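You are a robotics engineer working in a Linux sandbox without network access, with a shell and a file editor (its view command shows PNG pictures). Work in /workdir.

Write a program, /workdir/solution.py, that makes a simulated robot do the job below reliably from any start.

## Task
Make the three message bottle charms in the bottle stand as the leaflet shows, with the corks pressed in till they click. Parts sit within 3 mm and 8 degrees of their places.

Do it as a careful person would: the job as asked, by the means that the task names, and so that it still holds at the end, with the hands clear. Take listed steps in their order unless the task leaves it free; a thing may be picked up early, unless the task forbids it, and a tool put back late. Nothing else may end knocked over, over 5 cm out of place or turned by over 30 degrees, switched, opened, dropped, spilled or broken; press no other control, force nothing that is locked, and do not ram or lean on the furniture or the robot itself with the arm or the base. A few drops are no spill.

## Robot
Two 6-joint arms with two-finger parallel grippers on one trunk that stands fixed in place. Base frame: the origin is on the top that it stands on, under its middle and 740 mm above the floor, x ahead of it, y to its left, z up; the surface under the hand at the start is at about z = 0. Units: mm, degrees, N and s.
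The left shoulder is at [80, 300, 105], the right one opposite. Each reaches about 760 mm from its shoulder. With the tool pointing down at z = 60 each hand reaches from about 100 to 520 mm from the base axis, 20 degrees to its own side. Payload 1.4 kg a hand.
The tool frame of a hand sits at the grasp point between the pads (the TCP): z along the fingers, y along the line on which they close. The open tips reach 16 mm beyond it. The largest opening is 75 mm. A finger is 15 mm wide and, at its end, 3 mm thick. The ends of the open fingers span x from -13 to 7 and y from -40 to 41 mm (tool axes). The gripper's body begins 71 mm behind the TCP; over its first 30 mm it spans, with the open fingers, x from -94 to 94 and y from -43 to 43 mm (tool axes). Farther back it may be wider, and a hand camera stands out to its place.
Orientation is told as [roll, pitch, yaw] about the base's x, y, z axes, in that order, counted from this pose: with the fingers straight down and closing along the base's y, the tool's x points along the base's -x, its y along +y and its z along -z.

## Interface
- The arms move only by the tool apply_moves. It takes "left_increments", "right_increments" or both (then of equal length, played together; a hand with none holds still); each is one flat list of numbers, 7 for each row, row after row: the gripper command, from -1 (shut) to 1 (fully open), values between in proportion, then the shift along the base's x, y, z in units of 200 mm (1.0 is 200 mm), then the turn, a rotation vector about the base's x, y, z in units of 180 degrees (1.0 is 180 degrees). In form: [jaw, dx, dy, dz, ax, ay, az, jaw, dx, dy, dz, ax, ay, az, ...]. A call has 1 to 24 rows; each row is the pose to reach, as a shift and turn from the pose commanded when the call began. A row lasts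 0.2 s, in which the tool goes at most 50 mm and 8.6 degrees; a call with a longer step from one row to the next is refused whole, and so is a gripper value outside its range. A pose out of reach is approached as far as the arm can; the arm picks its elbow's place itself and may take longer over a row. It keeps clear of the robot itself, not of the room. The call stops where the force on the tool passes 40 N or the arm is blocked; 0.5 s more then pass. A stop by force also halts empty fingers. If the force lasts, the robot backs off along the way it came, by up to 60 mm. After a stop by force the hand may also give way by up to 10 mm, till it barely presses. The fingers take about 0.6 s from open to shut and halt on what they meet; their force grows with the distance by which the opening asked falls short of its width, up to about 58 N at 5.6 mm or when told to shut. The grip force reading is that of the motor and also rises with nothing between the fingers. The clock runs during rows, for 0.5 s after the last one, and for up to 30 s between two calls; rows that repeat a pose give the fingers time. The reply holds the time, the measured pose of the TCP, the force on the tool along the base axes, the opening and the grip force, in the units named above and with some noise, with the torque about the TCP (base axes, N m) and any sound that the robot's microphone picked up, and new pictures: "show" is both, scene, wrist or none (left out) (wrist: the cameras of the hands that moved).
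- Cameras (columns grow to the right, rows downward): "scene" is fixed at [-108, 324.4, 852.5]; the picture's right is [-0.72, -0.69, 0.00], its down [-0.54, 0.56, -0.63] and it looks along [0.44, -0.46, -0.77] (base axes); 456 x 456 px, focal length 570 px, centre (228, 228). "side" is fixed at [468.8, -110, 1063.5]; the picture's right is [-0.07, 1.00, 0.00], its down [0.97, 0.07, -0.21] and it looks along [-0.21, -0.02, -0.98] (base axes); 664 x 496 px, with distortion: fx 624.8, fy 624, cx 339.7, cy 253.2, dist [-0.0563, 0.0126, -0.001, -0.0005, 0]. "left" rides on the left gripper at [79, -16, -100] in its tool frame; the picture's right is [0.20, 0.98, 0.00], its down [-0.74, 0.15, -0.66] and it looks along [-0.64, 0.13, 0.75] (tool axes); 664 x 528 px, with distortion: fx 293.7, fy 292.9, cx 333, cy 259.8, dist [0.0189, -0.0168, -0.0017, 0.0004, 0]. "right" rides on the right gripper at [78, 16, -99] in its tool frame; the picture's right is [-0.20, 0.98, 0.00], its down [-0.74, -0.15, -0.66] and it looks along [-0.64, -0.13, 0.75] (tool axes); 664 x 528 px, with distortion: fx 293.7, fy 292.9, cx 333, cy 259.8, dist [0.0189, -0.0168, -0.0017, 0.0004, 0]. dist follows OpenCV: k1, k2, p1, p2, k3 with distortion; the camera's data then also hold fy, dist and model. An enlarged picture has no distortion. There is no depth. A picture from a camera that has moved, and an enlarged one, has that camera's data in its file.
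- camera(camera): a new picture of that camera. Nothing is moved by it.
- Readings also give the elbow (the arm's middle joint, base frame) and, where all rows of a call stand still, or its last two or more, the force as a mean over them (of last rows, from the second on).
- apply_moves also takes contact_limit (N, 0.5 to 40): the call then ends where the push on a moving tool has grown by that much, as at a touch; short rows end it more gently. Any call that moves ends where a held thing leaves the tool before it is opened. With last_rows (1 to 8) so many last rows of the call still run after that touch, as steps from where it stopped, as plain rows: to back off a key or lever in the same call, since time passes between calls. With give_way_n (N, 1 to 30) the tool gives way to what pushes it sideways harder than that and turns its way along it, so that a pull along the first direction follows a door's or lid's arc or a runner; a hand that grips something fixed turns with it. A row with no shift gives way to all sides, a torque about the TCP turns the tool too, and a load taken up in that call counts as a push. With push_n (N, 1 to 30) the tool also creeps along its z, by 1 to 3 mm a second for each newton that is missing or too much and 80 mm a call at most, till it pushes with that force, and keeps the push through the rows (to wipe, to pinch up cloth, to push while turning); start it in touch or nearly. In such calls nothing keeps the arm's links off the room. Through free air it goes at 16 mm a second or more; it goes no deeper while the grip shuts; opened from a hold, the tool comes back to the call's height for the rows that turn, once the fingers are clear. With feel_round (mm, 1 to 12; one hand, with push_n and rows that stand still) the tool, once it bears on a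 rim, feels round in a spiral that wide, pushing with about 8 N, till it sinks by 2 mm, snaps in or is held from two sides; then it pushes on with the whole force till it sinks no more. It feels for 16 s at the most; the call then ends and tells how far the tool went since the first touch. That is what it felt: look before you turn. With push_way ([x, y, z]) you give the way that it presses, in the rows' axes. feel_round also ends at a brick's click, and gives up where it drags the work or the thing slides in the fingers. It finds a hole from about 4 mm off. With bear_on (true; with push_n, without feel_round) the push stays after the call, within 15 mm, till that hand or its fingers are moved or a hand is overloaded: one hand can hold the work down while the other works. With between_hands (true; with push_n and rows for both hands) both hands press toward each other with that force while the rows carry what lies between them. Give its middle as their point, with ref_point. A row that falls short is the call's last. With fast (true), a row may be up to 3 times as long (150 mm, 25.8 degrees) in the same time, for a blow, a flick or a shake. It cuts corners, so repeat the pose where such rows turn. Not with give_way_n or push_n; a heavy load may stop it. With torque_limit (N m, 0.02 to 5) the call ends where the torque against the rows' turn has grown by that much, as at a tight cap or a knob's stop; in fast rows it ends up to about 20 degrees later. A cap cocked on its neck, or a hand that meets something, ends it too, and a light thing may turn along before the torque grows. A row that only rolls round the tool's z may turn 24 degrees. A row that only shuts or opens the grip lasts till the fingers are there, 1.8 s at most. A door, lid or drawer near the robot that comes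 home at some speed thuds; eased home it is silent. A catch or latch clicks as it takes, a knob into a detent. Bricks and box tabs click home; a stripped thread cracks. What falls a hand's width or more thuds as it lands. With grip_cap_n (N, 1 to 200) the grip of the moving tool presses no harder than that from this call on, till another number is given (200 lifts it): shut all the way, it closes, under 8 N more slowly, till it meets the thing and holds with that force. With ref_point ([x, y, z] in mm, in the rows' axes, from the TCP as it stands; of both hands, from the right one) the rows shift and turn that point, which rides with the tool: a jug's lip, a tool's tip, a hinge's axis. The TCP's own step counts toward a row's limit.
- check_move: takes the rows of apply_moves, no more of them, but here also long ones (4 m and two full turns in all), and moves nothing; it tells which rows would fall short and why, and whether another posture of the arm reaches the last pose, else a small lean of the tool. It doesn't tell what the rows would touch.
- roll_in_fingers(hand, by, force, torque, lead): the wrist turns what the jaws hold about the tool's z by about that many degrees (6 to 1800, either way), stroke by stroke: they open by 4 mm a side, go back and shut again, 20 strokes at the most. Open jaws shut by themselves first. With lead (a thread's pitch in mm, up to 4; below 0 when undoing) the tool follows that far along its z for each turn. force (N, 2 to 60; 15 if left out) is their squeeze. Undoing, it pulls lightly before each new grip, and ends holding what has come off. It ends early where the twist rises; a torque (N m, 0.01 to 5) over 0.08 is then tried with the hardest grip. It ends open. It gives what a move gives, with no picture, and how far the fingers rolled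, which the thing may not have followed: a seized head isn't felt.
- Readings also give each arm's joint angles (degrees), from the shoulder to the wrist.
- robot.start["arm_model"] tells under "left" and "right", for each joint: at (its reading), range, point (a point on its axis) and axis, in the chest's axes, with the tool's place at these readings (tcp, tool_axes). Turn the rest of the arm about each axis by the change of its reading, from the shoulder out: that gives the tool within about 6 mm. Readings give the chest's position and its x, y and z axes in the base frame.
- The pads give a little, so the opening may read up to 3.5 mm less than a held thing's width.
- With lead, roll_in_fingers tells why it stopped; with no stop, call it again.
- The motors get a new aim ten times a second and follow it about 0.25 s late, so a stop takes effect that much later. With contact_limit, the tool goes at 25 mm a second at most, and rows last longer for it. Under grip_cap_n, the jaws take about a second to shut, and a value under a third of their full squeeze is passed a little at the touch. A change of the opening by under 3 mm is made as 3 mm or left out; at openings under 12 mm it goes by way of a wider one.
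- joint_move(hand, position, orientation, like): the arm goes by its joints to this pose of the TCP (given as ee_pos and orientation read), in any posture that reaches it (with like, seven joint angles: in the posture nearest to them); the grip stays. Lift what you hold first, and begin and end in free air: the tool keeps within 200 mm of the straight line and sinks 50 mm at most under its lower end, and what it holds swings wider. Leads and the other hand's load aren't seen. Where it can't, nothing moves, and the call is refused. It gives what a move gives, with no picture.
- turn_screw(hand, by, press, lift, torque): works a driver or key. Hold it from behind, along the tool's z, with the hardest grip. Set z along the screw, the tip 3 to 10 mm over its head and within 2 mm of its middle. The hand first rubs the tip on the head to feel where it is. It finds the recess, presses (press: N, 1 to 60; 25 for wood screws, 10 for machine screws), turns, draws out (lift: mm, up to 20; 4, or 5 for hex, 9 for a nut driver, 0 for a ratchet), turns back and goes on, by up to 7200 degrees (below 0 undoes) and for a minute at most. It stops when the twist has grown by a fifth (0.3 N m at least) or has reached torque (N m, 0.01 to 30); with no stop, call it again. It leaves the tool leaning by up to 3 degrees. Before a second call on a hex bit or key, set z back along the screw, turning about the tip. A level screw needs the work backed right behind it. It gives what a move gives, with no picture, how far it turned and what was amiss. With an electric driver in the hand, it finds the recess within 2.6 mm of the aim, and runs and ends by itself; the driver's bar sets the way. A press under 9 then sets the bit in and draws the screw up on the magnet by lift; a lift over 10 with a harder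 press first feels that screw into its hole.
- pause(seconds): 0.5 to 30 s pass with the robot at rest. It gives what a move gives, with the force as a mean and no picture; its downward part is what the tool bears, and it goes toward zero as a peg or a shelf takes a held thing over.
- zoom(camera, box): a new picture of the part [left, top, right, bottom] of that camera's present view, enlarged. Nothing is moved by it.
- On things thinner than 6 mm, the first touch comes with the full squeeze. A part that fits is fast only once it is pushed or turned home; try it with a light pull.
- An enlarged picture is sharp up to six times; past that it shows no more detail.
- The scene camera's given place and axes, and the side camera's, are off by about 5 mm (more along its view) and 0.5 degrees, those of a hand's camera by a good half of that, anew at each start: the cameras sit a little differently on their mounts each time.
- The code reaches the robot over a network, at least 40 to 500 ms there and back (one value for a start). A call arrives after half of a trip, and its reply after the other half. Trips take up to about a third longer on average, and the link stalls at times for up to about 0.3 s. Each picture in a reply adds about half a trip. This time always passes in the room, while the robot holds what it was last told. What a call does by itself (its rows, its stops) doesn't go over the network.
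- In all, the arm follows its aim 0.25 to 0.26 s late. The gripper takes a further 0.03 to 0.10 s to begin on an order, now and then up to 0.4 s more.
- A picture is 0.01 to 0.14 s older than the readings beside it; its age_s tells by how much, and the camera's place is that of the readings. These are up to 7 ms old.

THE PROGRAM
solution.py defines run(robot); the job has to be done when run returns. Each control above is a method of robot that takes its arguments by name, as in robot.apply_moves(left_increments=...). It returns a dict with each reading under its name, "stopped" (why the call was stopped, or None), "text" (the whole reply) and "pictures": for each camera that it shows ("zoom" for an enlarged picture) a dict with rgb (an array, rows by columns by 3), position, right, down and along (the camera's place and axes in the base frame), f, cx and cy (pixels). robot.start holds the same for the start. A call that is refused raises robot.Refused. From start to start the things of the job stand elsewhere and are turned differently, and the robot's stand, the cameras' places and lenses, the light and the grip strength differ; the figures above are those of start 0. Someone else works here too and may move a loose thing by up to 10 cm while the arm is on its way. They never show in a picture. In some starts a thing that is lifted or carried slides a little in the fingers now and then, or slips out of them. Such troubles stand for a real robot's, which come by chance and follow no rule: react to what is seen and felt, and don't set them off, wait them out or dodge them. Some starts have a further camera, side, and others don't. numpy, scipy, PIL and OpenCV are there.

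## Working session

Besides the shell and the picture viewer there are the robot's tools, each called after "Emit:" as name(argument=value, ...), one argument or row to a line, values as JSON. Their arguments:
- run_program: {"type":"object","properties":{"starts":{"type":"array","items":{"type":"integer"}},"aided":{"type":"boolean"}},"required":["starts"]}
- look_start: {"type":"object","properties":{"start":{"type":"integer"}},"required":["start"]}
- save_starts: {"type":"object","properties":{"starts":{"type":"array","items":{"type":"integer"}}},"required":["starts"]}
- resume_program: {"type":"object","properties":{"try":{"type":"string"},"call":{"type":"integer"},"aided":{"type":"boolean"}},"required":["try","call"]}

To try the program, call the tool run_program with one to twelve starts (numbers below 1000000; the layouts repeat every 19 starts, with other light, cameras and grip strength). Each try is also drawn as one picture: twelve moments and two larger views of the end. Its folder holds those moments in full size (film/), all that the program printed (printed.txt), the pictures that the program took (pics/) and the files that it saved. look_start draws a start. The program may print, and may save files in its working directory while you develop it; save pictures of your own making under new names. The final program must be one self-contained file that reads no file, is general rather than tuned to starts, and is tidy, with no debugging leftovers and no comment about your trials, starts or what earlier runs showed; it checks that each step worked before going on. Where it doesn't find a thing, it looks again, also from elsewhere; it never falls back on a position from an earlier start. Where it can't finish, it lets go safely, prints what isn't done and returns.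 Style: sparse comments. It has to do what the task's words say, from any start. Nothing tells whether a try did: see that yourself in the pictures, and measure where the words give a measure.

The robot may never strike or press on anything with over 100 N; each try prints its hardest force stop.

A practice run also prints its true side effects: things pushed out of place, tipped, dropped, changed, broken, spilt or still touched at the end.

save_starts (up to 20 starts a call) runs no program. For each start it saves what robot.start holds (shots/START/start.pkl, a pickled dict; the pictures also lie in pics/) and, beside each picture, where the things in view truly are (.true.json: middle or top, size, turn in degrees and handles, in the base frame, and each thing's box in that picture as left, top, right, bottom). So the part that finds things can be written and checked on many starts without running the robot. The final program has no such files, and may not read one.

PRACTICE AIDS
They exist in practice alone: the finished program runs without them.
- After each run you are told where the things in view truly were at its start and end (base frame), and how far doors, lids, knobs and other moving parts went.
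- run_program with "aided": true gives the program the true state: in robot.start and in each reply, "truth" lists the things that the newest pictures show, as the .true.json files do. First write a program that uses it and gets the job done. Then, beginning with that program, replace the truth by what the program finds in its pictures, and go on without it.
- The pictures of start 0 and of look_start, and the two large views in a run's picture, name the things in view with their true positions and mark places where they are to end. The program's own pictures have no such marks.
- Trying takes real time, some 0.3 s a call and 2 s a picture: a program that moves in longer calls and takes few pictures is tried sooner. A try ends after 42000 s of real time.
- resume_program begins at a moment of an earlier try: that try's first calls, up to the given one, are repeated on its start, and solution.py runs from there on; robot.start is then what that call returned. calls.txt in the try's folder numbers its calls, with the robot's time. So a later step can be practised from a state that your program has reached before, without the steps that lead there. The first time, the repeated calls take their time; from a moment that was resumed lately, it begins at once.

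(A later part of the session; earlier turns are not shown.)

View /workdir/v/a.png

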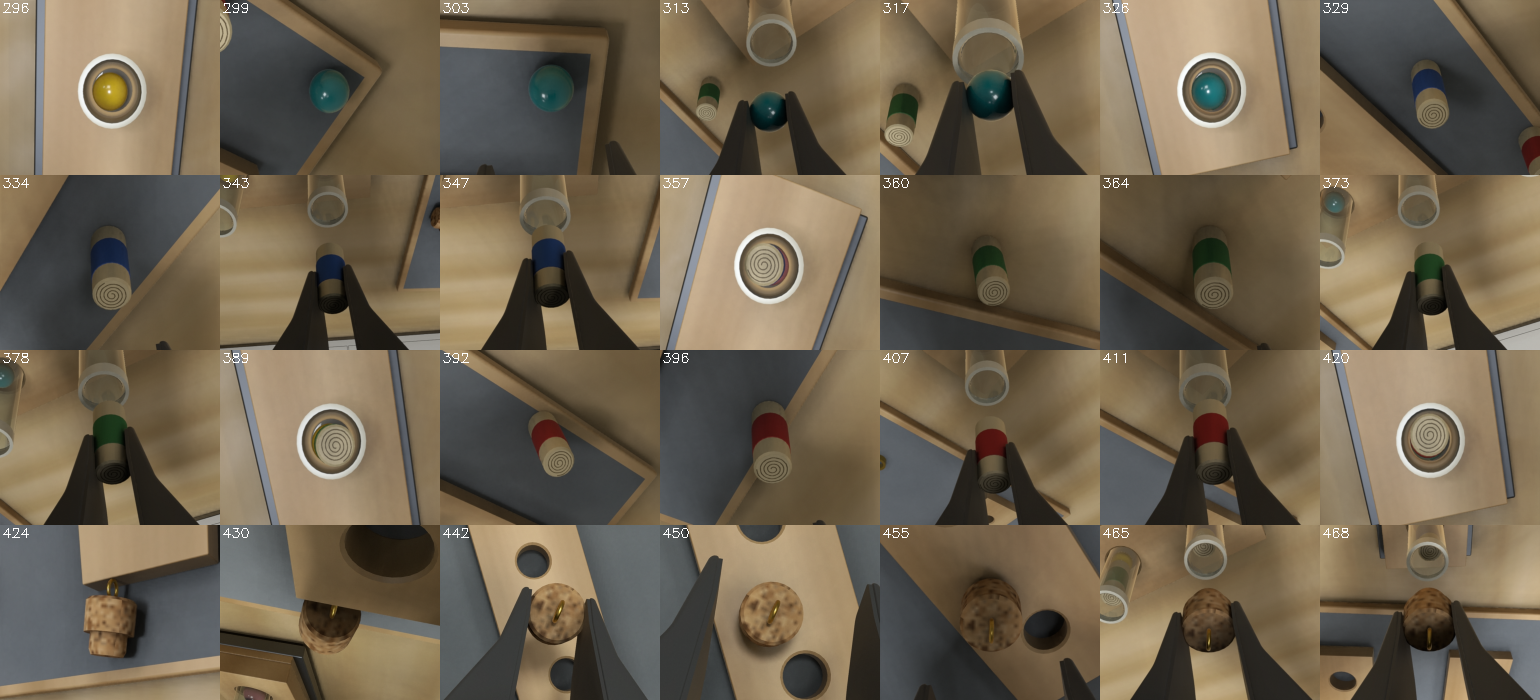

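Emit:
run_program(
  starts=[112,113,114,115,116,117,118,127,146,165,128,147],
)

```text
start 112: the program ran to its end; ended at 217 s after 121 calls; force stops 0; side effects: vial is still touched; picture: runs/034_start112/film.png
truly, at the start (base frame, mm): charm bottle middle [500.0, -47.0, 10.0], turned 90.0 degrees; pink glass pearl middle [449.0, -587.0, 7.0], turned 3.0 degrees; blue paper scroll middle [478.0, -372.0, 23.0], turned 0.0 degrees; charm bottle middle [456.0, -15.0, 37.0], turned 95.0 degrees; yellow glass pearl middle [466.0, -548.0, 15.0], turned -68.0 degrees; green paper scroll middle [386.0, -621.0, 15.0], turned 116.0 degrees; charm bottle middle [455.0, 70.0, 37.0], turned -106.0 degrees; teal glass pearl middle [367.0, -351.0, 15.0], turned -58.0 degrees; red paper scroll middle [496.0, -477.0, 15.0], turned 129.0 degrees; cork stopper middle [350.0, 33.0, 18.0], turned 39.0 degrees; cork stopper middle [414.0, -74.0, 18.0], turned -145.0 degrees; cork stopper middle [335.0, -62.0, 18.0], turned 96.0 degrees; floral fabric middle [387.0, 330.0, 24.0], its own corners [[320.0, 420.0, 5.0], [261.0, 324.0, 0.0], [400.0, 241.0, 26.0], [510.0, 243.0, 1.0]], 23% lying open; black glass pearl middle [307.0, -427.0, 18.0], turned -90.0 degrees; scroll board middle [357.0, -452.0, 9.0], turned -90.0 degrees; purple paper scroll middle [417.0, -477.0, 23.0], turned -90.0 degrees
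truly, at the end (base frame, mm): charm bottle middle [518.0, -50.0, 216.0], turned 75.0 degrees; pink glass pearl middle [449.0, -587.0, 7.0], turned 3.0 degrees; blue paper scroll middle [478.0, -372.0, 23.0], turned 0.0 degrees; charm bottle middle [456.0, -15.0, 37.0], turned 95.0 degrees; yellow glass pearl middle [466.0, -548.0, 15.0], turned -68.0 degrees; green paper scroll middle [386.0, -621.0, 15.0], turned 116.0 degrees; charm bottle middle [317.0, -141.0, 41.0], turned -120.0 degrees; teal glass pearl middle [367.0, -351.0, 15.0], turned -58.0 degrees; red paper scroll middle [496.0, -477.0, 15.0], turned 129.0 degrees; cork stopper middle [350.0, 33.0, 18.0], turned 39.0 degrees; cork stopper middle [414.0, -74.0, 18.0], turned -145.0 degrees; cork stopper middle [335.0, -62.0, 18.0], turned 96.0 degrees; bottle charm leaflet middle [632.0, -186.0, 133.0], turned -89.0 degrees; bottle board middle [333.0, 39.0, 10.0], turned -96.0 degrees; bottle stand middle [317.0, -197.0, 11.0], turned -90.0 degrees; black glass pearl middle [307.0, -427.0, 18.0], turned -90.0 degrees
Mishap: the left arm was stopped: stopped in row 6 (left hand): the held thing left the tool; the commanded pose is now the measured one.
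Mishap: the left arm was stopped: the pose is out of reach.
Mishap: cannot convert float NaN to integer.
Mishap: cannot convert float NaN to integer.
Mishap: cannot convert float NaN to integer.
Mishap: cannot convert float NaN to integer.
Mishap: cannot convert float NaN to integer.
Mishap: cannot convert float NaN to integer.
Mishap: cannot convert float NaN to integer.
Mishap: cannot convert float NaN to integer.
Mishap: cannot convert float NaN to integer.
Mishap: cannot convert float NaN to integer.
Mishap: cannot convert float NaN to integer.
Mishap: cannot convert float NaN to integer.
Mishap: cannot convert float NaN to integer.
Mishap: cannot convert float NaN to integer.
Mishap: cannot convert float NaN to integer.
Mishap: cannot convert float NaN to integer.
Mishap: cannot convert float NaN to integer.
Mishap: cannot convert float NaN to integer.
Mishap: cannot convert float NaN to integer.
Mishap: cannot convert float NaN to integer.
Not done: the left charm lacks its pearl, scroll, cork.
Not done: the middle charm lacks its bottle, pearl, scroll, cork.
Not done: the right charm lacks its bottle, pearl, scroll, cork.

start 113: the program ran to its end; ended at 871 s after 645 calls; force stops 0; side effects: none; picture: runs/034_start113/film.png
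truly, at the start (base frame, mm): charm bottle middle [335.0, -146.0, 10.0], turned 178.0 degrees; blue paper scroll middle [393.0, -374.0, 15.0], turned 6.0 degrees; charm bottle middle [382.0, 102.0, 10.0], turned -100.0 degrees; green paper scroll middle [375.0, -635.0, 15.0], turned -71.0 degrees; charm bottle middle [274.0, -93.0, 37.0], turned 88.0 degrees; red paper scroll middle [319.0, -636.0, 15.0], turned 142.0 degrees; cork stopper middle [235.0, -18.0, 18.0], turned 19.0 degrees; cork stopper middle [205.0, -96.0, 18.0], turned 90.0 degrees; cork stopper middle [359.0, 55.0, 11.0], turned 4.0 degrees; bottle charm leaflet middle [523.0, -307.0, 133.0], turned -92.0 degrees; floral fabric middle [287.0, 280.0, 24.0], its own corners [[220.0, 370.0, 5.0], [161.0, 274.0, 0.0], [300.0, 191.0, 26.0], [410.0, 193.0, 1.0]], 23% lying open; bottle stand middle [217.0, -247.0, 11.0], turned -90.0 degrees; scroll board middle [257.0, -502.0, 9.0], turned -90.0 degrees; bottle board middle [214.0, 14.0, 10.0], turned -95.0 degrees; journal leaflet middle [489.0, 689.0, 93.0], turned -90.0 degrees
truly, at the end (base frame, mm): charm bottle middle [217.0, -247.0, 41.0], turned 3.0 degrees; blue paper scroll middle [218.0, -191.0, 43.0], turned 121.0 degrees; charm bottle middle [217.0, -303.0, 41.0], turned -79.0 degrees; green paper scroll middle [217.0, -245.0, 43.0], turned -25.0 degrees; charm bottle middle [217.0, -191.0, 41.0], turned 71.0 degrees; red paper scroll middle [218.0, -303.0, 43.0], turned 174.0 degrees; cork stopper middle [217.0, -247.0, 76.0], turned -92.0 degrees; cork stopper middle [217.0, -191.0, 76.0], turned -90.0 degrees; cork stopper middle [217.0, -303.0, 76.0], turned -93.0 degrees; floral fabric middle [287.0, 280.0, 24.0], its own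 corners [[220.0, 370.0, 5.0], [161.0, 274.0, 0.0], [300.0, 191.0, 26.0], [410.0, 193.0, 1.0]], 23% lying open; bottle stand middle [217.0, -247.0, 11.0], turned -90.0 degrees; bottle charm leaflet middle [523.0, -307.0, 133.0], turned -92.0 degrees
Mishap: the bottle does not show where it was.

start 114: the program ran to its end; ended at 855 s after 584 calls; force stops 0; side effects: none; picture: runs/034_start114/film.png
truly, at the start (base frame, mm): charm bottle middle [416.0, 93.0, 37.0], turned -47.0 degrees; pink glass pearl middle [470.0, -383.0, 15.0], turned 142.0 degrees; blue paper scroll middle [360.0, -462.0, 23.0], turned -90.0 degrees; charm bottle middle [331.0, 181.0, 37.0], turned -79.0 degrees; yellow glass pearl middle [403.0, -343.0, 15.0], turned 149.0 degrees; green paper scroll middle [477.0, -412.0, 23.0], turned -156.0 degrees; charm bottle middle [331.0, 110.0, 37.0], turned 0.0 degrees; teal glass pearl middle [389.0, -444.0, 15.0], turned -115.0 degrees; red paper scroll middle [373.0, -517.0, 23.0], turned -116.0 degrees; cork stopper middle [321.0, -46.0, 18.0], turned 30.0 degrees; cork stopper middle [391.0, -34.0, 18.0], turned 21.0 degrees; cork stopper middle [410.0, 163.0, 18.0], turned 0.0 degrees; floral fabric middle [387.0, 330.0, 24.0], its own corners [[320.0, 420.0, 5.0], [261.0, 324.0, 0.0], [400.0, 241.0, 26.0], [510.0, 243.0, 1.0]], 23% lying open; black glass pearl middle [309.0, -438.0, 18.0], turned -90.0 degrees; scroll board middle [359.0, -462.0, 9.0], turned -90.0 degrees; purple paper scroll middle [419.0, -487.0, 23.0], turned -90.0 degrees
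truly, at the end (base frame, mm): charm bottle middle [317.0, -197.0, 41.0], turned -70.0 degrees; pink glass pearl middle [317.0, -142.0, 22.0], turned -115.0 degrees; blue paper scroll middle [317.0, -140.0, 43.0], turned -35.0 degrees; charm bottle middle [317.0, -253.0, 41.0], turned -130.0 degrees; yellow glass pearl middle [316.0, -196.0, 22.0], turned -122.0 degrees; green paper scroll middle [318.0, -198.0, 43.0], turned -115.0 degrees; charm bottle middle [317.0, -141.0, 41.0], turned -26.0 degrees; teal glass pearl middle [316.0, -253.0, 22.0], turned -119.0 degrees; red paper scroll middle [318.0, -253.0, 43.0], turned -70.0 degrees; cork stopper middle [317.0, -141.0, 76.0], turned -93.0 degrees; cork stopper middle [317.0, -197.0, 76.0], turned -92.0 degrees; cork stopper middle [317.0, -253.0, 76.0], turned -88.0 degrees; floral fabric middle [387.0, 330.0, 24.0], its own corners [[320.0, 420.0, 5.0], [261.0, 324.0, 0.0], [400.0, 241.0, 26.0], [510.0, 243.0, 1.0]], 23% lying open; bottle stand middle [317.0, -197.0, 11.0], turned -90.0 degrees; black glass pearl middle [309.0, -438.0, 18.0], turned -90.0 degrees

start 115: the program ran to its end; ended at 791 s after 589 calls; force stops 0; side effects: none; picture: runs/034_start115/film.png
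truly, at the start (base frame, mm): charm bottle middle [451.0, -36.0, 37.0], turned 164.0 degrees; pink glass pearl middle [363.0, -413.0, 15.0], turned -123.0 degrees; blue paper scroll middle [459.0, -435.0, 23.0], turned 66.0 degrees; charm bottle middle [326.0, 144.0, 37.0], turned 7.0 degrees; yellow glass pearl middle [349.0, -319.0, 7.0], turned 35.0 degrees; green paper scroll middle [388.0, -456.0, 23.0], turned -97.0 degrees; charm bottle middle [341.0, 29.0, 37.0], turned 99.0 degrees; teal glass pearl middle [389.0, -365.0, 15.0], turned -63.0 degrees; red paper scroll middle [467.0, -375.0, 23.0], turned 155.0 degrees; cork stopper middle [476.0, 215.0, 10.0], turned -91.0 degrees; cork stopper middle [404.0, 143.0, 18.0], turned -83.0 degrees; cork stopper middle [378.0, 66.0, 18.0], turned -178.0 degrees; floral fabric middle [387.0, 330.0, 23.0], its own corners [[320.0, 420.0, 5.0], [261.0, 324.0, 0.0], [400.0, 241.0, 26.0], [513.0, 247.0, 2.0]], 23% lying open; bottle stand middle [317.0, -197.0, 11.0], turned -90.0 degrees; black glass pearl middle [307.0, -427.0, 18.0], turned -90.0 degrees; scroll board middle [357.0, -452.0, 9.0], turned -90.0 degrees
truly, at the end (base frame, mm): charm bottle middle [317.0, -141.0, 41.0], turned 167.0 degrees; pink glass pearl middle [317.0, -141.0, 22.0], turned -64.0 degrees; blue paper scroll middle [318.0, -142.0, 43.0], turned 122.0 degrees; charm bottle middle [317.0, -253.0, 41.0], turned -41.0 degrees; yellow glass pearl middle [318.0, -197.0, 22.0], turned 151.0 degrees; green paper scroll middle [317.0, -198.0, 43.0], turned -26.0 degrees; charm bottle middle [317.0, -197.0, 41.0], turned 77.0 degrees; teal glass pearl middle [317.0, -253.0, 22.0], turned -48.0 degrees; red paper scroll middle [317.0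, -252.0, 43.0], turned 177.0 degrees; cork stopper middle [317.0, -253.0, 76.0], turned -89.0 degrees; cork stopper middle [317.0, -197.0, 76.0], turned 89.0 degrees; cork stopper middle [317.0, -141.0, 76.0], turned -90.0 degrees; black glass pearl middle [307.0, -427.0, 18.0], turned -90.0 degrees; bottle stand middle [317.0, -197.0, 11.0], turned -90.0 degrees; floral fabric middle [387.0, 330.0, 23.0], its own corners [[320.0, 420.0, 5.0], [261.0, 324.0, 0.0], [400.0, 241.0, 26.0], [514.0, 247.0, 2.0]], 23% lying open; scroll board middle [357.0, -452.0, 9.0], turned -90.0 degrees

start 116: the program ran to its end; ended at 955 s after 607 calls; force stops 0; side effects: none; picture: runs/034_start116/film.png
truly, at the start (base frame, mm): charm bottle middle [326.0, 74.0, 37.0], turned -165.0 degrees; pink glass pearl middle [342.0, -504.0, 15.0], turned -151.0 degrees; blue paper scroll middle [372.0, -457.0, 23.0], turned -111.0 degrees; charm bottle middle [395.0, 163.0, 37.0], turned 124.0 degrees; yellow glass pearl middle [449.0, -421.0, 15.0], turned 20.0 degrees; green paper scroll middle [463.0, -318.0, 15.0], turned 128.0 degrees; charm bottle middle [344.0, -77.0, 29.0], turned -30.0 degrees; teal glass pearl middle [441.0, -563.0, 15.0], turned -48.0 degrees; red paper scroll middle [459.0, -378.0, 23.0], turned 135.0 degrees; cork stopper middle [442.0, 5.0, 18.0], turned -48.0 degrees; cork stopper middle [527.0, 93.0, 10.0], turned 157.0 degrees; cork stopper middle [316.0, 160.0, 18.0], turned -78.0 degrees; floral fabric middle [387.0, 330.0, 24.0], its own corners [[320.0, 420.0, 5.0], [261.0, 324.0, 0.0], [400.0, 241.0, 26.0], [510.0, 243.0, 1.0]], 23% lying open; black glass pearl middle [303.0, -430.0, 18.0], turned -89.0 degrees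; scroll board middle [353.0, -455.0, 9.0], turned -89.0 degrees; purple paper scroll middle [413.0, -479.0, 23.0], turned -89.0 degrees
truly, at the end (base frame, mm): charm bottle middle [317.0, -197.0, 41.0], turned 166.0 degrees; pink glass pearl middle [318.0, -140.0, 22.0], turned -83.0 degrees; blue paper scroll middle [317.0, -139.0, 43.0], turned -49.0 degrees; charm bottle middle [317.0, -252.0, 41.0], turned 77.0 degrees; yellow glass pearl middle [317.0, -196.0, 22.0], turned 20.0 degrees; green paper scroll middle [317.0, -197.0, 43.0], turned 157.0 degrees; charm bottle middle [317.0, -141.0, 41.0], turned -39.0 degrees; teal glass pearl middle [318.0, -252.0, 22.0], turned -1.0 degrees; red paper scroll middle [317.0, -253.0, 43.0], turned 159.0 degrees; cork stopper middle [317.0, -141.0, 76.0], turned -88.0 degrees; cork stopper middle [317.0, -252.0, 76.0], turned 87.0 degrees; cork stopper middle [317.0, -197.0, 76.0], turned 88.0 degrees; black glass pearl middle [303.0, -430.0, 18.0], turned -89.0 degrees; floral fabric middle [387.0, 330.0, 24.0], its own corners [[320.0, 420.0, 5.0], [261.0, 324.0, 0.0], [400.0, 241.0, 26.0], [510.0, 243.0, 1.0]], 23% lying open; bottle stand middle [317.0, -197.0, 11.0], turned -90.0 degrees

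start 117: the program ran to its end; ended at 936 s after 555 calls; force stops 0; side effects: none; picture: runs/034_start117/film.png
truly, at the start (base frame, mm): charm bottle middle [406.0, 96.0, 37.0], turned 16.0 degrees; pink glass pearl middle [311.0, -494.0, 15.0], turned 169.0 degrees; blue paper scroll middle [334.0, -604.0, 23.0], turned -9.0 degrees; charm bottle middle [303.0, -101.0, 37.0], turned 3.0 degrees; yellow glass pearl middle [417.0, -532.0, 15.0], turned -23.0 degrees; green paper scroll middle [409.0, -405.0, 23.0], turned -129.0 degrees; charm bottle middle [375.0, 143.0, 29.0], turned 99.0 degrees; teal glass pearl middle [293.0, -405.0, 15.0], turned 140.0 degrees; red paper scroll middle [400.0, -469.0, 23.0], turned -69.0 degrees; cork stopper middle [252.0, -97.0, 18.0], turned 3.0 degrees; cork stopper middle [454.0, 86.0, 10.0], turned 45.0 degrees; cork stopper middle [323.0, 118.0, 18.0], turned -52.0 degrees; floral fabric middle [337.0, 280.0, 24.0], its own corners [[270.0, 370.0, 5.0], [211.0, 274.0, 0.0], [350.0, 191.0, 26.0], [460.0, 193.0, 1.0]], 23% lying open; bottle charm leaflet middle [578.0, -278.0, 133.0], turned -91.0 degrees; bottle stand middle [267.0, -247.0, 11.0], turned -90.0 degrees; purple paper scroll middle [373.0, -537.0, 23.0], turned -82.0 degrees
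truly, at the end (base frame, mm): charm bottle middle [267.0, -247.0, 41.0], turned -46.0 degrees; pink glass pearl middle [268.0, -191.0, 22.0], turned -129.0 degrees; blue paper scroll middle [267.0, -191.0, 43.0], turned 81.0 degrees; charm bottle middle [267.0, -191.0, 41.0], turned -5.0 degrees; yellow glass pearl middle [266.0, -246.0, 22.0], turned -84.0 degrees; green paper scroll middle [268.0, -247.0, 43.0], turned -97.0 degrees; charm bottle middle [267.0, -303.0, 41.0], turned 11.0 degrees; red paper scroll middle [268.0, -302.0, 43.0], turned -46.0 degrees; cork stopper middle [267.0, -191.0, 76.0], turned -91.0 degrees; cork stopper middle [267.0, -303.0, 76.0], turned -92.0 degrees; cork stopper middle [267.0, -247.0, 76.0], turned 88.0 degrees; floral fabric middle [337.0, 280.0, 24.0], its own corners [[270.0, 370.0, 5.0], [211.0, 274.0, 0.0], [350.0, 191.0, 26.0], [460.0, 193.0, 1.0]], 23% lying open; bottle stand middle [267.0, -247.0, 11.0], turned -90.0 degrees

start 118: the program ran to its end; ended at 806 s after 567 calls; force stops 0; side effects: none; picture: runs/034_start118/film.png
truly, at the start (base frame, mm): charm bottle middle [366.0, 124.0, 37.0], turned -101.0 degrees; pink glass pearl middle [349.0, -505.0, 15.0], turned -120.0 degrees; blue paper scroll middle [340.0, -400.0, 23.0], turned 4.0 degrees; charm bottle middle [313.0, 160.0, 37.0], turned 76.0 degrees; yellow glass pearl middle [450.0, -580.0, 15.0], turned -68.0 degrees; green paper scroll middle [323.0, -571.0, 23.0], turned 61.0 degrees; charm bottle middle [294.0, -38.0, 37.0], turned 78.0 degrees; teal glass pearl middle [467.0, -378.0, 15.0], turned 174.0 degrees; red paper scroll middle [361.0, -360.0, 23.0], turned -134.0 degrees; cork stopper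 middle [347.0, 32.0, 18.0], turned -150.0 degrees; cork stopper middle [470.0, 86.0, 18.0], turned -86.0 degrees; cork stopper middle [475.0, -8.0, 18.0], turned -70.0 degrees; floral fabric middle [387.0, 330.0, 24.0], its own corners [[320.0, 420.0, 5.0], [261.0, 324.0, 0.0], [400.0, 241.0, 26.0], [510.0, 243.0, 1.0]], 23% lying open; bottle stand middle [317.0, -197.0, 11.0], turned -90.0 degrees; black glass pearl middle [310.0, -445.0, 18.0], turned -99.0 degrees; scroll board middle [356.0, -477.0, 9.0], turned -99.0 degrees
truly, at the end (base frame, mm): charm bottle middle [317.0, -197.0, 41.0], turned -136.0 degrees; pink glass pearl middle [317.0, -140.0, 22.0], turned -45.0 degrees; blue paper scroll middle [318.0, -142.0, 43.0], turned 61.0 degrees; charm bottle middle [317.0, -254.0, 41.0], turned 30.0 degrees; yellow glass pearl middle [316.0, -197.0, 22.0], turned -113.0 degrees; green paper scroll middle [318.0, -198.0, 43.0], turned 128.0 degrees; charm bottle middle [318.0, -141.0, 41.0], turned -25.0 degrees; teal glass pearl middle [318.0, -253.0, 22.0], turned 122.0 degrees; red paper scroll middle [316.0, -254.0, 43.0], turned -108.0 degrees; cork stopper middle [318.0, -141.0, 76.0], turned -91.0 degrees; cork stopper middle [317.0, -254.0, 76.0], turned -91.0 degrees; cork stopper middle [317.0, -197.0, 76.0], turned -92.0 degrees; floral fabric middle [387.0, 330.0, 24.0], its own corners [[320.0, 420.0, 5.0], [261.0, 324.0, 0.0], [400.0, 241.0, 26.0], [510.0, 243.0, 1.0]], 23% lying open; bottle stand middle [317.0, -197.0, 11.0], turned -90.0 degrees; black glass pearl middle [310.0, -445.0, 18.0], turned -99.0 degrees

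start 127: the program ran to its end; ended at 930 s after 662 calls; force stops 0; side effects: none; picture: runs/034_start127/film.png
truly, at the start (base frame, mm): charm bottle middle [420.0, -13.0, 10.0], turned 89.0 degrees; pink glass pearl middle [223.0, -369.0, 7.0], turned -2.0 degrees; blue paper scroll middle [271.0, -566.0, 23.0], turned 58.0 degrees; charm bottle middle [382.0, 181.0, 10.0], turned 179.0 degrees; yellow glass pearl middle [288.0, -461.0, 15.0], turned 153.0 degrees; green paper scroll middle [225.0, -415.0, 23.0], turned 165.0 degrees; charm bottle middle [262.0, 120.0, 37.0], turned -113.0 degrees; teal glass pearl middle [240.0, -571.0, 15.0], turned -61.0 degrees; red paper scroll middle [237.0, -494.0, 23.0], turned -18.0 degrees; cork stopper middle [402.0, 86.0, 10.0], turned -101.0 degrees; cork stopper middle [466.0, -57.0, 10.0], turned 8.0 degrees; cork stopper middle [209.0, 125.0, 18.0], turned 39.0 degrees; bottle charm leaflet middle [521.0, -321.0, 133.0], turned -91.0 degrees; floral fabric middle [288.0, 280.0, 22.0], its own corners [[221.0, 370.0, 5.0], [161.0, 274.0, 0.0], [300.0, 191.0, 24.0], [410.0, 196.0, 1.0]], 23% lying open; bottle stand middle [217.0, -247.0, 11.0], turned -90.0 degrees; purple paper scroll middle [317.0, -527.0, 23.0], turned -90.0 degrees
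truly, at the end (base frame, mm): charm bottle middle [217.0, -247.0, 41.0], turned -139.0 degrees; pink glass pearl middle [217.0, -190.0, 22.0], turned 127.0 degrees; blue paper scroll middle [218.0, -192.0, 43.0], turned 143.0 degrees; charm bottle middle [217.0, -303.0, 41.0], turned 151.0 degrees; yellow glass pearl middle [217.0, -247.0, 22.0], turned 174.0 degrees; green paper scroll middle [218.0, -246.0, 43.0], turned 170.0 degrees; charm bottle middle [217.0, -191.0, 41.0], turned -170.0 degrees; teal glass pearl middle [217.0, -302.0, 22.0], turned -69.0 degrees; red paper scroll middle [217.0, -304.0, 43.0], turned 5.0 degrees; cork stopper middle [217.0, -303.0, 76.0], turned -93.0 degrees; cork stopper middle [217.0, -191.0, 76.0], turned -90.0 degrees; cork stopper middle [217.0, -247.0, 76.0], turned -92.0 degrees; floral fabric middle [296.0, 274.0, 21.0], its own corners [[219.0, 370.0, 5.0], [159.0, 273.0, 0.0], [325.0, 162.0, 27.0], [431.0, 202.0, 1.0]], 26% lying open; bottle stand middle [217.0, -247.0, 11.0], turned -90.0 degrees; bottle charm leaflet middle [521.0, -321.0, 133.0], turned -91.0 degrees

start 146: the program ran to its end; ended at 1059 s after 673 calls; force stops 0; side effects: none; picture: runs/034_start146/film.png
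truly, at the start (base frame, mm): charm bottle middle [420.0, -13.0, 10.0], turned 89.0 degrees; pink glass pearl middle [223.0, -369.0, 7.0], turned -2.0 degrees; blue paper scroll middle [271.0, -566.0, 23.0], turned 58.0 degrees; charm bottle middle [382.0, 181.0, 10.0], turned 179.0 degrees; yellow glass pearl middle [288.0, -461.0, 15.0], turned 153.0 degrees; green paper scroll middle [225.0, -415.0, 23.0], turned 165.0 degrees; charm bottle middle [262.0, 120.0, 37.0], turned -113.0 degrees; teal glass pearl middle [240.0, -571.0, 15.0], turned -61.0 degrees; red paper scroll middle [237.0, -494.0, 23.0], turned -18.0 degrees; cork stopper middle [402.0, 86.0, 10.0], turned -101.0 degrees; cork stopper middle [466.0, -57.0, 10.0], turned 8.0 degrees; cork stopper middle [209.0, 125.0, 18.0], turned 39.0 degrees; bottle charm leaflet middle [521.0, -321.0, 133.0], turned -91.0 degrees; floral fabric middle [288.0, 280.0, 22.0], its own corners [[221.0, 370.0, 5.0], [161.0, 274.0, 0.0], [300.0, 191.0, 24.0], [410.0, 196.0, 1.0]], 23% lying open; bottle stand middle [217.0, -247.0, 11.0], turned -90.0 degrees; purple paper scroll middle [317.0, -527.0, 23.0], turned -90.0 degrees
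truly, at the end (base frame, mm): charm bottle middle [217.0, -247.0, 41.0], turned 173.0 degrees; pink glass pearl middle [217.0, -190.0, 22.0], turned 125.0 degrees; blue paper scroll middle [218.0, -192.0, 43.0], turned 148.0 degrees; charm bottle middle [217.0, -303.0, 41.0], turned 118.0 degrees; yellow glass pearl middle [218.0, -246.0, 22.0], turned 176.0 degrees; green paper scroll middle [217.0, -248.0, 43.0], turned 171.0 degrees; charm bottle middle [217.0, -191.0, 41.0], turned -172.0 degrees; teal glass pearl middle [218.0, -302.0, 22.0], turned -68.0 degrees; red paper scroll middle [217.0, -303.0, 43.0], turned -10.0 degrees; cork stopper middle [217.0, -247.0, 76.0], turned -89.0 degrees; cork stopper middle [217.0, -191.0, 76.0], turned -90.0 degrees; cork stopper middle [217.0, -303.0, 76.0], turned 89.0 degrees; floral fabric middle [289.0, 281.0, 22.0], its own corners [[221.0, 371.0, 6.0], [161.0, 274.0, 0.0], [303.0, 188.0, 21.0], [418.0, 201.0, 2.0]], 23% lying open; bottle stand middle [217.0, -247.0, 11.0], turned -90.0 degrees; bottle charm leaflet middle [521.0, -321.0, 133.0], turned -91.0 degrees; black glass pearl middle [207.0, -477.0, 18.0], turned -90.0 degrees

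start 165: the program ran to its end; ended at 1115 s after 664 calls; force stops 0; side effects: none; picture: runs/034_start165/film.png
truly, at the start (base frame, mm): charm bottle middle [420.0, -13.0, 10.0], turned 89.0 degrees; pink glass pearl middle [223.0, -369.0, 7.0], turned -2.0 degrees; blue paper scroll middle [271.0, -566.0, 23.0], turned 58.0 degrees; charm bottle middle [382.0, 181.0, 10.0], turned 179.0 degrees; yellow glass pearl middle [288.0, -461.0, 15.0], turned 153.0 degrees; green paper scroll middle [225.0, -415.0, 23.0], turned 165.0 degrees; charm bottle middle [262.0, 120.0, 37.0], turned -113.0 degrees; teal glass pearl middle [240.0, -571.0, 15.0], turned -61.0 degrees; red paper scroll middle [237.0, -494.0, 23.0], turned -18.0 degrees; cork stopper middle [402.0, 86.0, 10.0], turned -101.0 degrees; cork stopper middle [466.0, -57.0, 10.0], turned 8.0 degrees; cork stopper middle [209.0, 125.0, 18.0], turned 39.0 degrees; bottle charm leaflet middle [521.0, -321.0, 133.0], turned -91.0 degrees; floral fabric middle [288.0, 280.0, 22.0], its own corners [[221.0, 371.0, 5.0], [161.0, 274.0, 0.0], [300.0, 191.0, 23.0], [410.0, 196.0, 1.0]], 23% lying open; bottle stand middle [217.0, -247.0, 11.0], turned -90.0 degrees; purple paper scroll middle [317.0, -527.0, 23.0], turned -90.0 degrees
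truly, at the end (base frame, mm): charm bottle middle [217.0, -246.0, 41.0], turned -178.0 degrees; pink glass pearl middle [218.0, -190.0, 22.0], turned 108.0 degrees; blue paper scroll middle [216.0, -190.0, 43.0], turned 141.0 degrees; charm bottle middle [217.0, -303.0, 41.0], turned 124.0 degrees; yellow glass pearl middle [218.0, -246.0, 22.0], turned 174.0 degrees; green paper scroll middle [216.0, -247.0, 43.0], turned 173.0 degrees; charm bottle middle [217.0, -190.0, 41.0], turned -172.0 degrees; teal glass pearl middle [217.0, -302.0, 21.0], turned -66.0 degrees; red paper scroll middle [218.0, -304.0, 43.0], turned 5.0 degrees; cork stopper middle [217.0, -246.0, 76.0], turned -91.0 degrees; cork stopper middle [217.0, -190.0, 76.0], turned 93.0 degrees; cork stopper middle [217.0, -303.0, 76.0], turned 90.0 degrees; floral fabric middle [288.0, 280.0, 22.0], its own corners [[221.0, 370.0, 6.0], [161.0, 274.0, 0.0], [299.0, 190.0, 23.0], [408.0, 195.0, 1.0]], 23% lying open; bottle stand middle [217.0, -247.0, 11.0], turned -90.0 degrees; bottle charm leaflet middle [521.0, -321.0, 133.0], turned -91.0 degrees; black glass pearl middle [207.0, -477.0, 18.0], turned -90.0 degrees

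start 128: the program ran to its end; ended at 1033 s after 723 calls; force stops 0; side effects: none; picture: runs/034_start128/film.png
truly, at the start (base frame, mm): charm bottle middle [417.0, -26.0, 10.0], turned -88.0 degrees; pink glass pearl middle [192.0, -452.0, 15.0], turned 63.0 degrees; blue paper scroll middle [289.0, -589.0, 23.0], turned -18.0 degrees; charm bottle middle [374.0, -101.0, 37.0], turned 17.0 degrees; yellow glass pearl middle [347.0, -644.0, 15.0], turned -59.0 degrees; green paper scroll middle [351.0, -513.0, 23.0], turned 6.0 degrees; charm bottle middle [349.0, 136.0, 10.0], turned 169.0 degrees; teal glass pearl middle [257.0, -485.0, 15.0], turned 93.0 degrees; red paper scroll middle [379.0, -535.0, 23.0], turned -84.0 degrees; cork stopper middle [340.0, -233.0, 10.0], turned -78.0 degrees; cork stopper middle [459.0, 58.0, 10.0], turned 10.0 degrees; cork stopper middle [238.0, -203.0, 10.0], turned -91.0 degrees; black glass pearl middle [207.0, -527.0, 18.0], turned -90.0 degrees; scroll board middle [257.0, -552.0, 9.0], turned -90.0 degrees; floral fabric middle [287.0, 230.0, 23.0], its own corners [[220.0, 320.0, 5.0], [161.0, 224.0, 0.0], [297.0, 142.0, 24.0], [409.0, 142.0, 2.0]], 22% lying open; purple paper scroll middle [317.0, -577.0, 23.0], turned -90.0 degrees
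truly, at the end (base frame, mm): charm bottle middle [218.0, -297.0, 41.0], turned 19.0 degrees; pink glass pearl middle [217.0, -240.0, 22.0], turned 138.0 degrees; blue paper scroll middle [216.0, -242.0, 43.0], turned 43.0 degrees; charm bottle middle [217.0, -241.0, 41.0], turned -22.0 degrees; yellow glass pearl middle [218.0, -298.0, 22.0], turned -43.0 degrees; green paper scroll middle [217.0, -296.0, 43.0], turned 28.0 degrees; charm bottle middle [218.0, -353.0, 41.0], turned 159.0 degrees; teal glass pearl middle [218.0, -352.0, 22.0], turned 123.0 degrees; red paper scroll middle [217.0, -354.0, 43.0], turned -76.0 degrees; cork stopper middle [218.0, -297.0, 76.0], turned -92.0 degrees; cork stopper middle [218.0, -353.0, 76.0], turned -92.0 degrees; cork stopper middle [217.0, -241.0, 76.0], turned -88.0 degrees; floral fabric middle [286.0, 230.0, 23.0], its own corners [[220.0, 320.0, 5.0], [161.0, 224.0, 0.0], [294.0, 144.0, 24.0], [410.0, 142.0, 2.0]], 23% lying open; bottle stand middle [217.0, -297.0, 11.0], turned -90.0 degrees; bottle charm leaflet middle [526.0, -302.0, 133.0], turned -91.0 degrees

start 147: the program ran to its end; ended at 1123 s after 661 calls; force stops 0; side effects: none; picture: runs/034_start147/film.png
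truly, at the start (base frame, mm): charm bottle middle [417.0, -26.0, 10.0], turned -88.0 degrees; pink glass pearl middle [192.0, -452.0, 15.0], turned 63.0 degrees; blue paper scroll middle [289.0, -589.0, 23.0], turned -18.0 degrees; charm bottle middle [374.0, -101.0, 37.0], turned 17.0 degrees; yellow glass pearl middle [347.0, -644.0, 15.0], turned -59.0 degrees; green paper scroll middle [351.0, -513.0, 23.0], turned 6.0 degrees; charm bottle middle [349.0, 136.0, 10.0], turned 169.0 degrees; teal glass pearl middle [257.0, -485.0, 15.0], turned 93.0 degrees; red paper scroll middle [379.0, -535.0, 23.0], turned -84.0 degrees; cork stopper middle [340.0, -233.0, 10.0], turned -78.0 degrees; cork stopper middle [459.0, 58.0, 10.0], turned 10.0 degrees; cork stopper middle [238.0, -203.0, 10.0], turned -91.0 degrees; black glass pearl middle [207.0, -527.0, 18.0], turned -90.0 degrees; scroll board middle [257.0, -552.0, 9.0], turned -90.0 degrees; floral fabric middle [287.0, 230.0, 23.0], its own corners [[220.0, 320.0, 5.0], [161.0, 224.0, 0.0], [297.0, 142.0, 24.0], [409.0, 142.0, 2.0]], 22% lying open; purple paper scroll middle [317.0, -577.0, 23.0], turned -90.0 degrees
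truly, at the end (base frame, mm): charm bottle middle [216.0, -297.0, 41.0], turned 20.0 degrees; pink glass pearl middle [217.0, -240.0, 22.0], turned 138.0 degrees; blue paper scroll middle [216.0, -241.0, 43.0], turned 108.0 degrees; charm bottle middle [217.0, -241.0, 41.0], turned -15.0 degrees; yellow glass pearl middle [216.0, -298.0, 22.0], turned -52.0 degrees; green paper scroll middle [216.0, -296.0, 43.0], turned 40.0 degrees; charm bottle middle [216.0, -353.0, 41.0], turned 90.0 degrees; teal glass pearl middle [215.0, -353.0, 22.0], turned 114.0 degrees; red paper scroll middle [217.0, -353.0, 43.0], turned -76.0 degrees; cork stopper middle [216.0, -297.0, 76.0], turned -92.0 degrees; cork stopper middle [216.0, -353.0, 76.0], turned 88.0 degrees; cork stopper middle [217.0, -241.0, 76.0], turned -90.0 degrees; floral fabric middle [286.0, 230.0, 23.0], its own corners [[220.0, 320.0, 5.0], [161.0, 224.0, 0.0], [294.0, 144.0, 24.0], [410.0, 142.0, 2.0]], 23% lying open; bottle stand middle [217.0, -297.0, 11.0], turned -90.0 degrees; bottle charm leaflet middle [526.0, -302.0, 133.0], turned -91.0 degrees
```

```bash
cd /workdir; tail -32 runs/034_start112/calls.txt | cut -c1-200; ls runs/034_start112/pics | grep png | tail -8; sed -n 112,182p src/a_geom.py
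```

```text
90 159.9 s apply_moves
91 164.7 s apply_moves
92 164.8 s camera
93 165.1 s zoom
94 166.7 s apply_moves
95 167.9 s apply_moves
96 168.9 s apply_moves
97 170.0 s apply_moves
98 171.6 s apply_moves
99 173.9 s apply_moves
100 175.2 s apply_moves
101 176.6 s apply_moves
102 181.3 s apply_moves
103 184.2 s apply_moves
104 184.4 s camera
105 185.7 s zoom
106 187.2 s zoom
107 191.5 s apply_moves
108 191.7 s camera
109 191.9 s zoom
110 199.8 s apply_moves
111 201.1 s apply_moves
112 205.7 s apply_moves
113 205.8 s camera
114 206.1 s zoom
115 207.7 s apply_moves
116 208.9 s apply_moves
117 210.0 s apply_moves
118 211.0 s apply_moves
119 212.4 s apply_moves
120 214.3 s apply_moves
121 216.7 s apply_moves
115_zoom.png
128_right.png
129_zoom.png
130_zoom.png
133_right.png
134_zoom.png
139_left.png
140_zoom.png


def slope(f, x, h=1e-3):
    """Value and Jacobian of f at x."""
    y = f(x)
    return y, np.array([(f(x + d) - y) / h for d in np.eye(len(x)) * h]).T


# ---------------------------------------------------------------- kinematics

# The arm with all joints at zero, from the foot of its first axis.
AXES = np.array([EZ, EY, EY, EY, -EZ, EX])
PIVOTS = np.array([[0, 0, 0], [20, 0, 105], [20, 0, 369], [265, 0, 429], [339, 0, 429], [339, 0, 429.0]])
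TWISTS = np.array([pose(np.cross(np.eye(3), axis), np.cross(point, axis)) - np.diag([0, 0, 0, 1])
                   for axis, point in zip(AXES, PIVOTS)])
TOOL = pose(np.array([-EZ, EY, EX]).T, (505.3, 0, 385))
CENTRES = np.array([[0, 0, 60], [20, 0, 237], [150, 0, 420], [330, 0, 460], [360, 0, 429], [440, 0, 425.0]])
MASSES = np.array([0, 1.4, 1.0, 0.45, 0.4, 0.7])
LOW = np.array([-140, -86, -86, -87, -86, -117.0])
HIGH = np.array([140, 116, 83, 87, 86, 117.0])
DOWN = np.diag([-1.0, 1.0, -1.0])


def links(q):
    a = np.radians(q)[..., None, None]
    joints = np.eye(4) + np.sin(a) * TWISTS + (1 - np.cos(a)) * (TWISTS @ TWISTS)
    return list(itertools.accumulate(np.moveaxis(joints, -3, 0), np.matmul))


def fk(q):
    return links(q)[-1] @ TOOL


def ik(T):
    """Joint angles for tool poses, limits unchecked; NaN where out of reach."""
    x, z = T[..., :3, 0], T[..., :3, 2]
    w = T[..., :3, 3] - 166.3 * z - 44 * x
    q1 = heading(w)
    out, side = bearing(q1), bearing(q1 + 90)
    q5 = -np.arcsin(np.clip((z * side).sum(-1), -1, 1))
    pitch = np.arctan2(-z[..., 2], (z * out).sum(-1))
    r, h = (w * out).sum(-1) - 74 * np.cos(pitch) - 20, w[..., 2] + 74 * np.sin(pitch) - 105
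    upper, fore, d = 264.0, math.hypot(245, 60), np.hypot(r, h)
    d = np.where((d > 110) & (d < upper + fore - 0.5), d, np.nan)
    q2 = np.arctan2(r, h) - np.arccos((upper ** 2 + d ** 2 - fore ** 2) / (2 * upper * d))
    q23 = np.arctan2(upper * np.cos(q2) - h, r - upper * np.sin(q2)) + math.atan2(60, 245)
    under = -np.sin(pitch)[..., None] * out - np.cos(pitch)[..., None] * EZ
    q6 = np.arctan2((np.cross(under, x) * z).sum(-1), (under * x).sum(-1))
    return np.degrees(np.stack([np.radians(q1), q2, q23 - q2, pitch - q23, q5, q6], axis=-1))


def slack(q):
    """Degrees left to the nearest joint limit."""
    return np.nan_to_num(np.minimum(q - LOW, HIGH - q).min(-1), nan=-99.0)


def loads(q):
    """Torque of the arm's weight on each joint, in N m."""
    frames = links(q)
    moment, mass, out = 0.0, 0.0, []
    for T, axis, point, centre, m in reversed(list(zip(frames, AXES, PIVOTS, CENTRES, MASSES))):
        moment, mass = moment + m * (T[..., :3, :3] @ centre + T[..., :3, 3]), mass + m
        lever = moment - mass * (T[..., :3, :3] @ point + T[..., :3, 3])
        out.append((np.cross(lever, -9.81e-3 * EZ) * (T[..., :3, :3] @ axis)).sum(-1))
    return np.stack(out[::-1], axis=-1)


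def read_pose(reply, hand):
    R = Rotation.from_euler("xyz", reply[hand + "_orientation"], degrees=True).as_matrix()
    return pose(R @ DOWN, reply[hand + "_ee_pos"])
```

View /workdir/runs/034_start112/film.png

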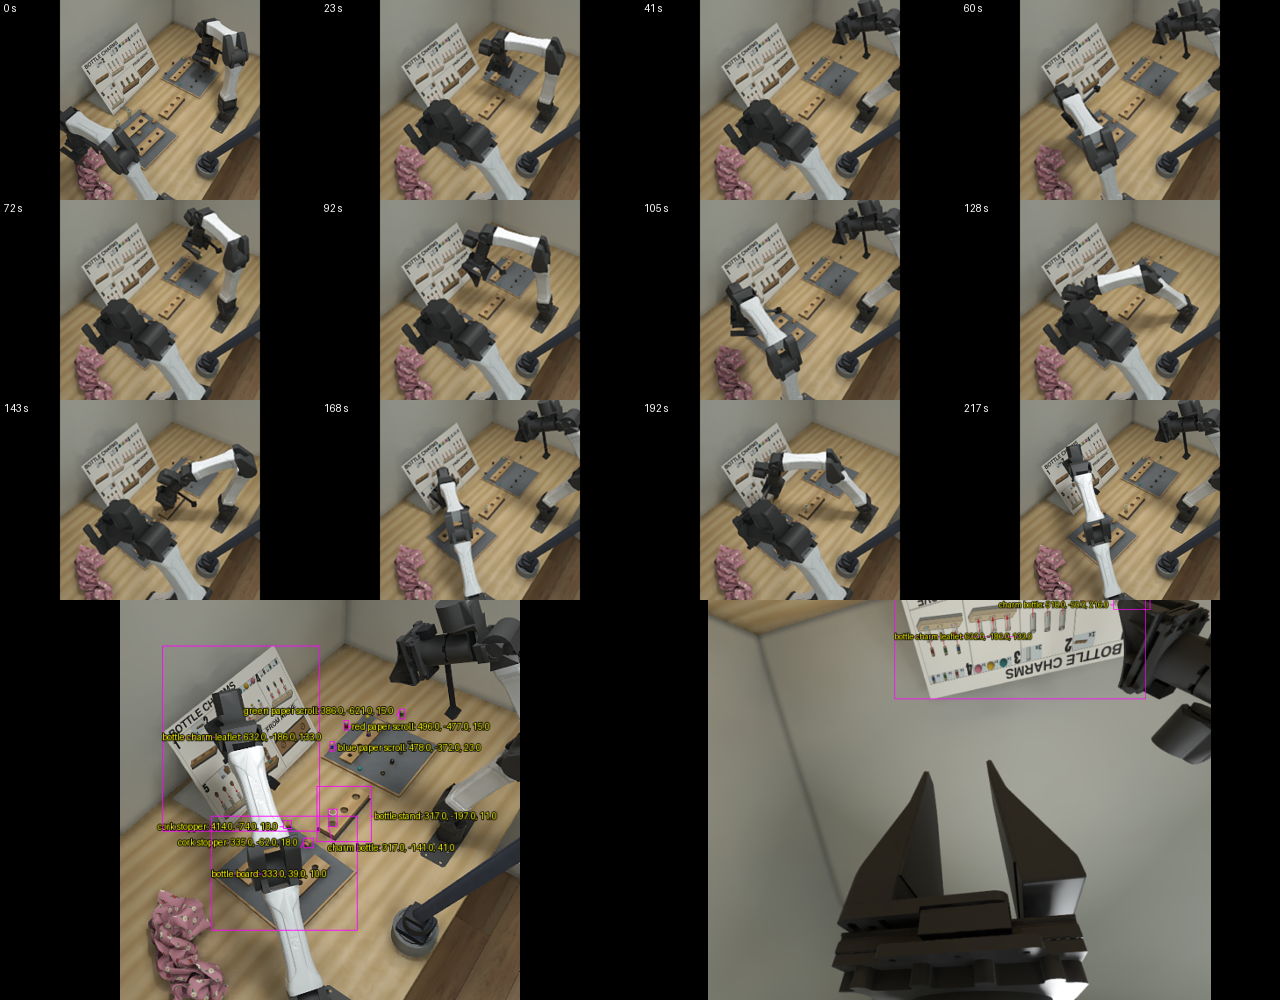

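```bash
cd /workdir; cat > solution.py <<'E'
def run(robot):
    print(robot.start["text"])
E
```

```text
(no output)
```

Emit:
resume_program(
  try="034_start112",
  call=121,
)

```text
start 112: the program ran to its end; ended at 217 s after 0 calls; force stops 0; side effects: vial is still touched; picture: runs/035_start112/film.png
truly, at the start (base frame, mm): charm bottle middle [500.0, -47.0, 10.0], turned 90.0 degrees; pink glass pearl middle [449.0, -587.0, 7.0], turned 3.0 degrees; blue paper scroll middle [478.0, -372.0, 23.0], turned 0.0 degrees; charm bottle middle [456.0, -15.0, 37.0], turned 95.0 degrees; yellow glass pearl middle [466.0, -548.0, 15.0], turned -68.0 degrees; green paper scroll middle [386.0, -621.0, 15.0], turned 116.0 degrees; charm bottle middle [455.0, 70.0, 37.0], turned -106.0 degrees; teal glass pearl middle [367.0, -351.0, 15.0], turned -58.0 degrees; red paper scroll middle [496.0, -477.0, 15.0], turned 129.0 degrees; cork stopper middle [350.0, 33.0, 18.0], turned 39.0 degrees; cork stopper middle [414.0, -74.0, 18.0], turned -145.0 degrees; cork stopper middle [335.0, -62.0, 18.0], turned 96.0 degrees; floral fabric middle [387.0, 330.0, 24.0], its own corners [[320.0, 420.0, 5.0], [261.0, 324.0, 0.0], [400.0, 241.0, 26.0], [510.0, 243.0, 1.0]], 23% lying open; black glass pearl middle [307.0, -427.0, 18.0], turned -90.0 degrees; scroll board middle [357.0, -452.0, 9.0], turned -90.0 degrees; purple paper scroll middle [417.0, -477.0, 23.0], turned -90.0 degrees
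truly, at the end (base frame, mm): charm bottle middle [518.0, -50.0, 216.0], turned 75.0 degrees; pink glass pearl middle [449.0, -587.0, 7.0], turned 3.0 degrees; blue paper scroll middle [478.0, -372.0, 23.0], turned 0.0 degrees; charm bottle middle [456.0, -15.0, 37.0], turned 95.0 degrees; yellow glass pearl middle [466.0, -548.0, 15.0], turned -68.0 degrees; green paper scroll middle [386.0, -621.0, 15.0], turned 116.0 degrees; charm bottle middle [317.0, -141.0, 41.0], turned -120.0 degrees; teal glass pearl middle [367.0, -351.0, 15.0], turned -58.0 degrees; red paper scroll middle [496.0, -477.0, 15.0], turned 129.0 degrees; cork stopper middle [350.0, 33.0, 18.0], turned 39.0 degrees; cork stopper middle [414.0, -74.0, 18.0], turned -145.0 degrees; cork stopper middle [335.0, -62.0, 18.0], turned 96.0 degrees; bottle charm leaflet middle [632.0, -186.0, 133.0], turned -89.0 degrees; bottle board middle [333.0, 39.0, 10.0], turned -96.0 degrees; bottle stand middle [317.0, -197.0, 11.0], turned -90.0 degrees; black glass pearl middle [307.0, -427.0, 18.0], turned -90.0 degrees
clock: 216.7
left_ee_pos: [528.5, -45.9, 233.8]
left_orientation: [-21.0, -45.6, -6.3]
left_ft_force: [-0.4, 1.4, -1.3]
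left_wrist_torque: [0.01, 0.02, 0.02]
left_gripper_width: 18.4
left_grasp_force: 32.6
left_joint angles: [35.1, 50.5, 0.0, 17.0, 63.3, 90.3, 19.6]
left_elbow: [243.0, 171.1, 272.9]
left hand out of reach, approached as far as the arm can: row 7 (row 7: the arm can't take that pose from this posture; short by 21.0 mm and 4.0 degrees)
right_ee_pos: [261.6, -297.6, 427.7]
right_orientation: [1.0, -63.1, -0.9]
right_ft_force: [-0.1, -0.4, 0.7]
right_wrist_torque: [0.01, -0.02, 0.01]
right_gripper_width: 35.9
right_grasp_force: 0.0
right_joint angles: [1.3, -25.1, 0.0, 62.1, 80.0, 91.0, 1.0]
right_elbow: [-32.1, -302.0, 344.0]
left joints allow a turn about the tool's z of: [0.0, -10.0]
chest position: [-0.1, -0.0, 104.9]
chest axes: [[1.0, 0.0, 0.0], [0.0, 1.0, 0.0], [0.0, 0.0, 1.0]]
```

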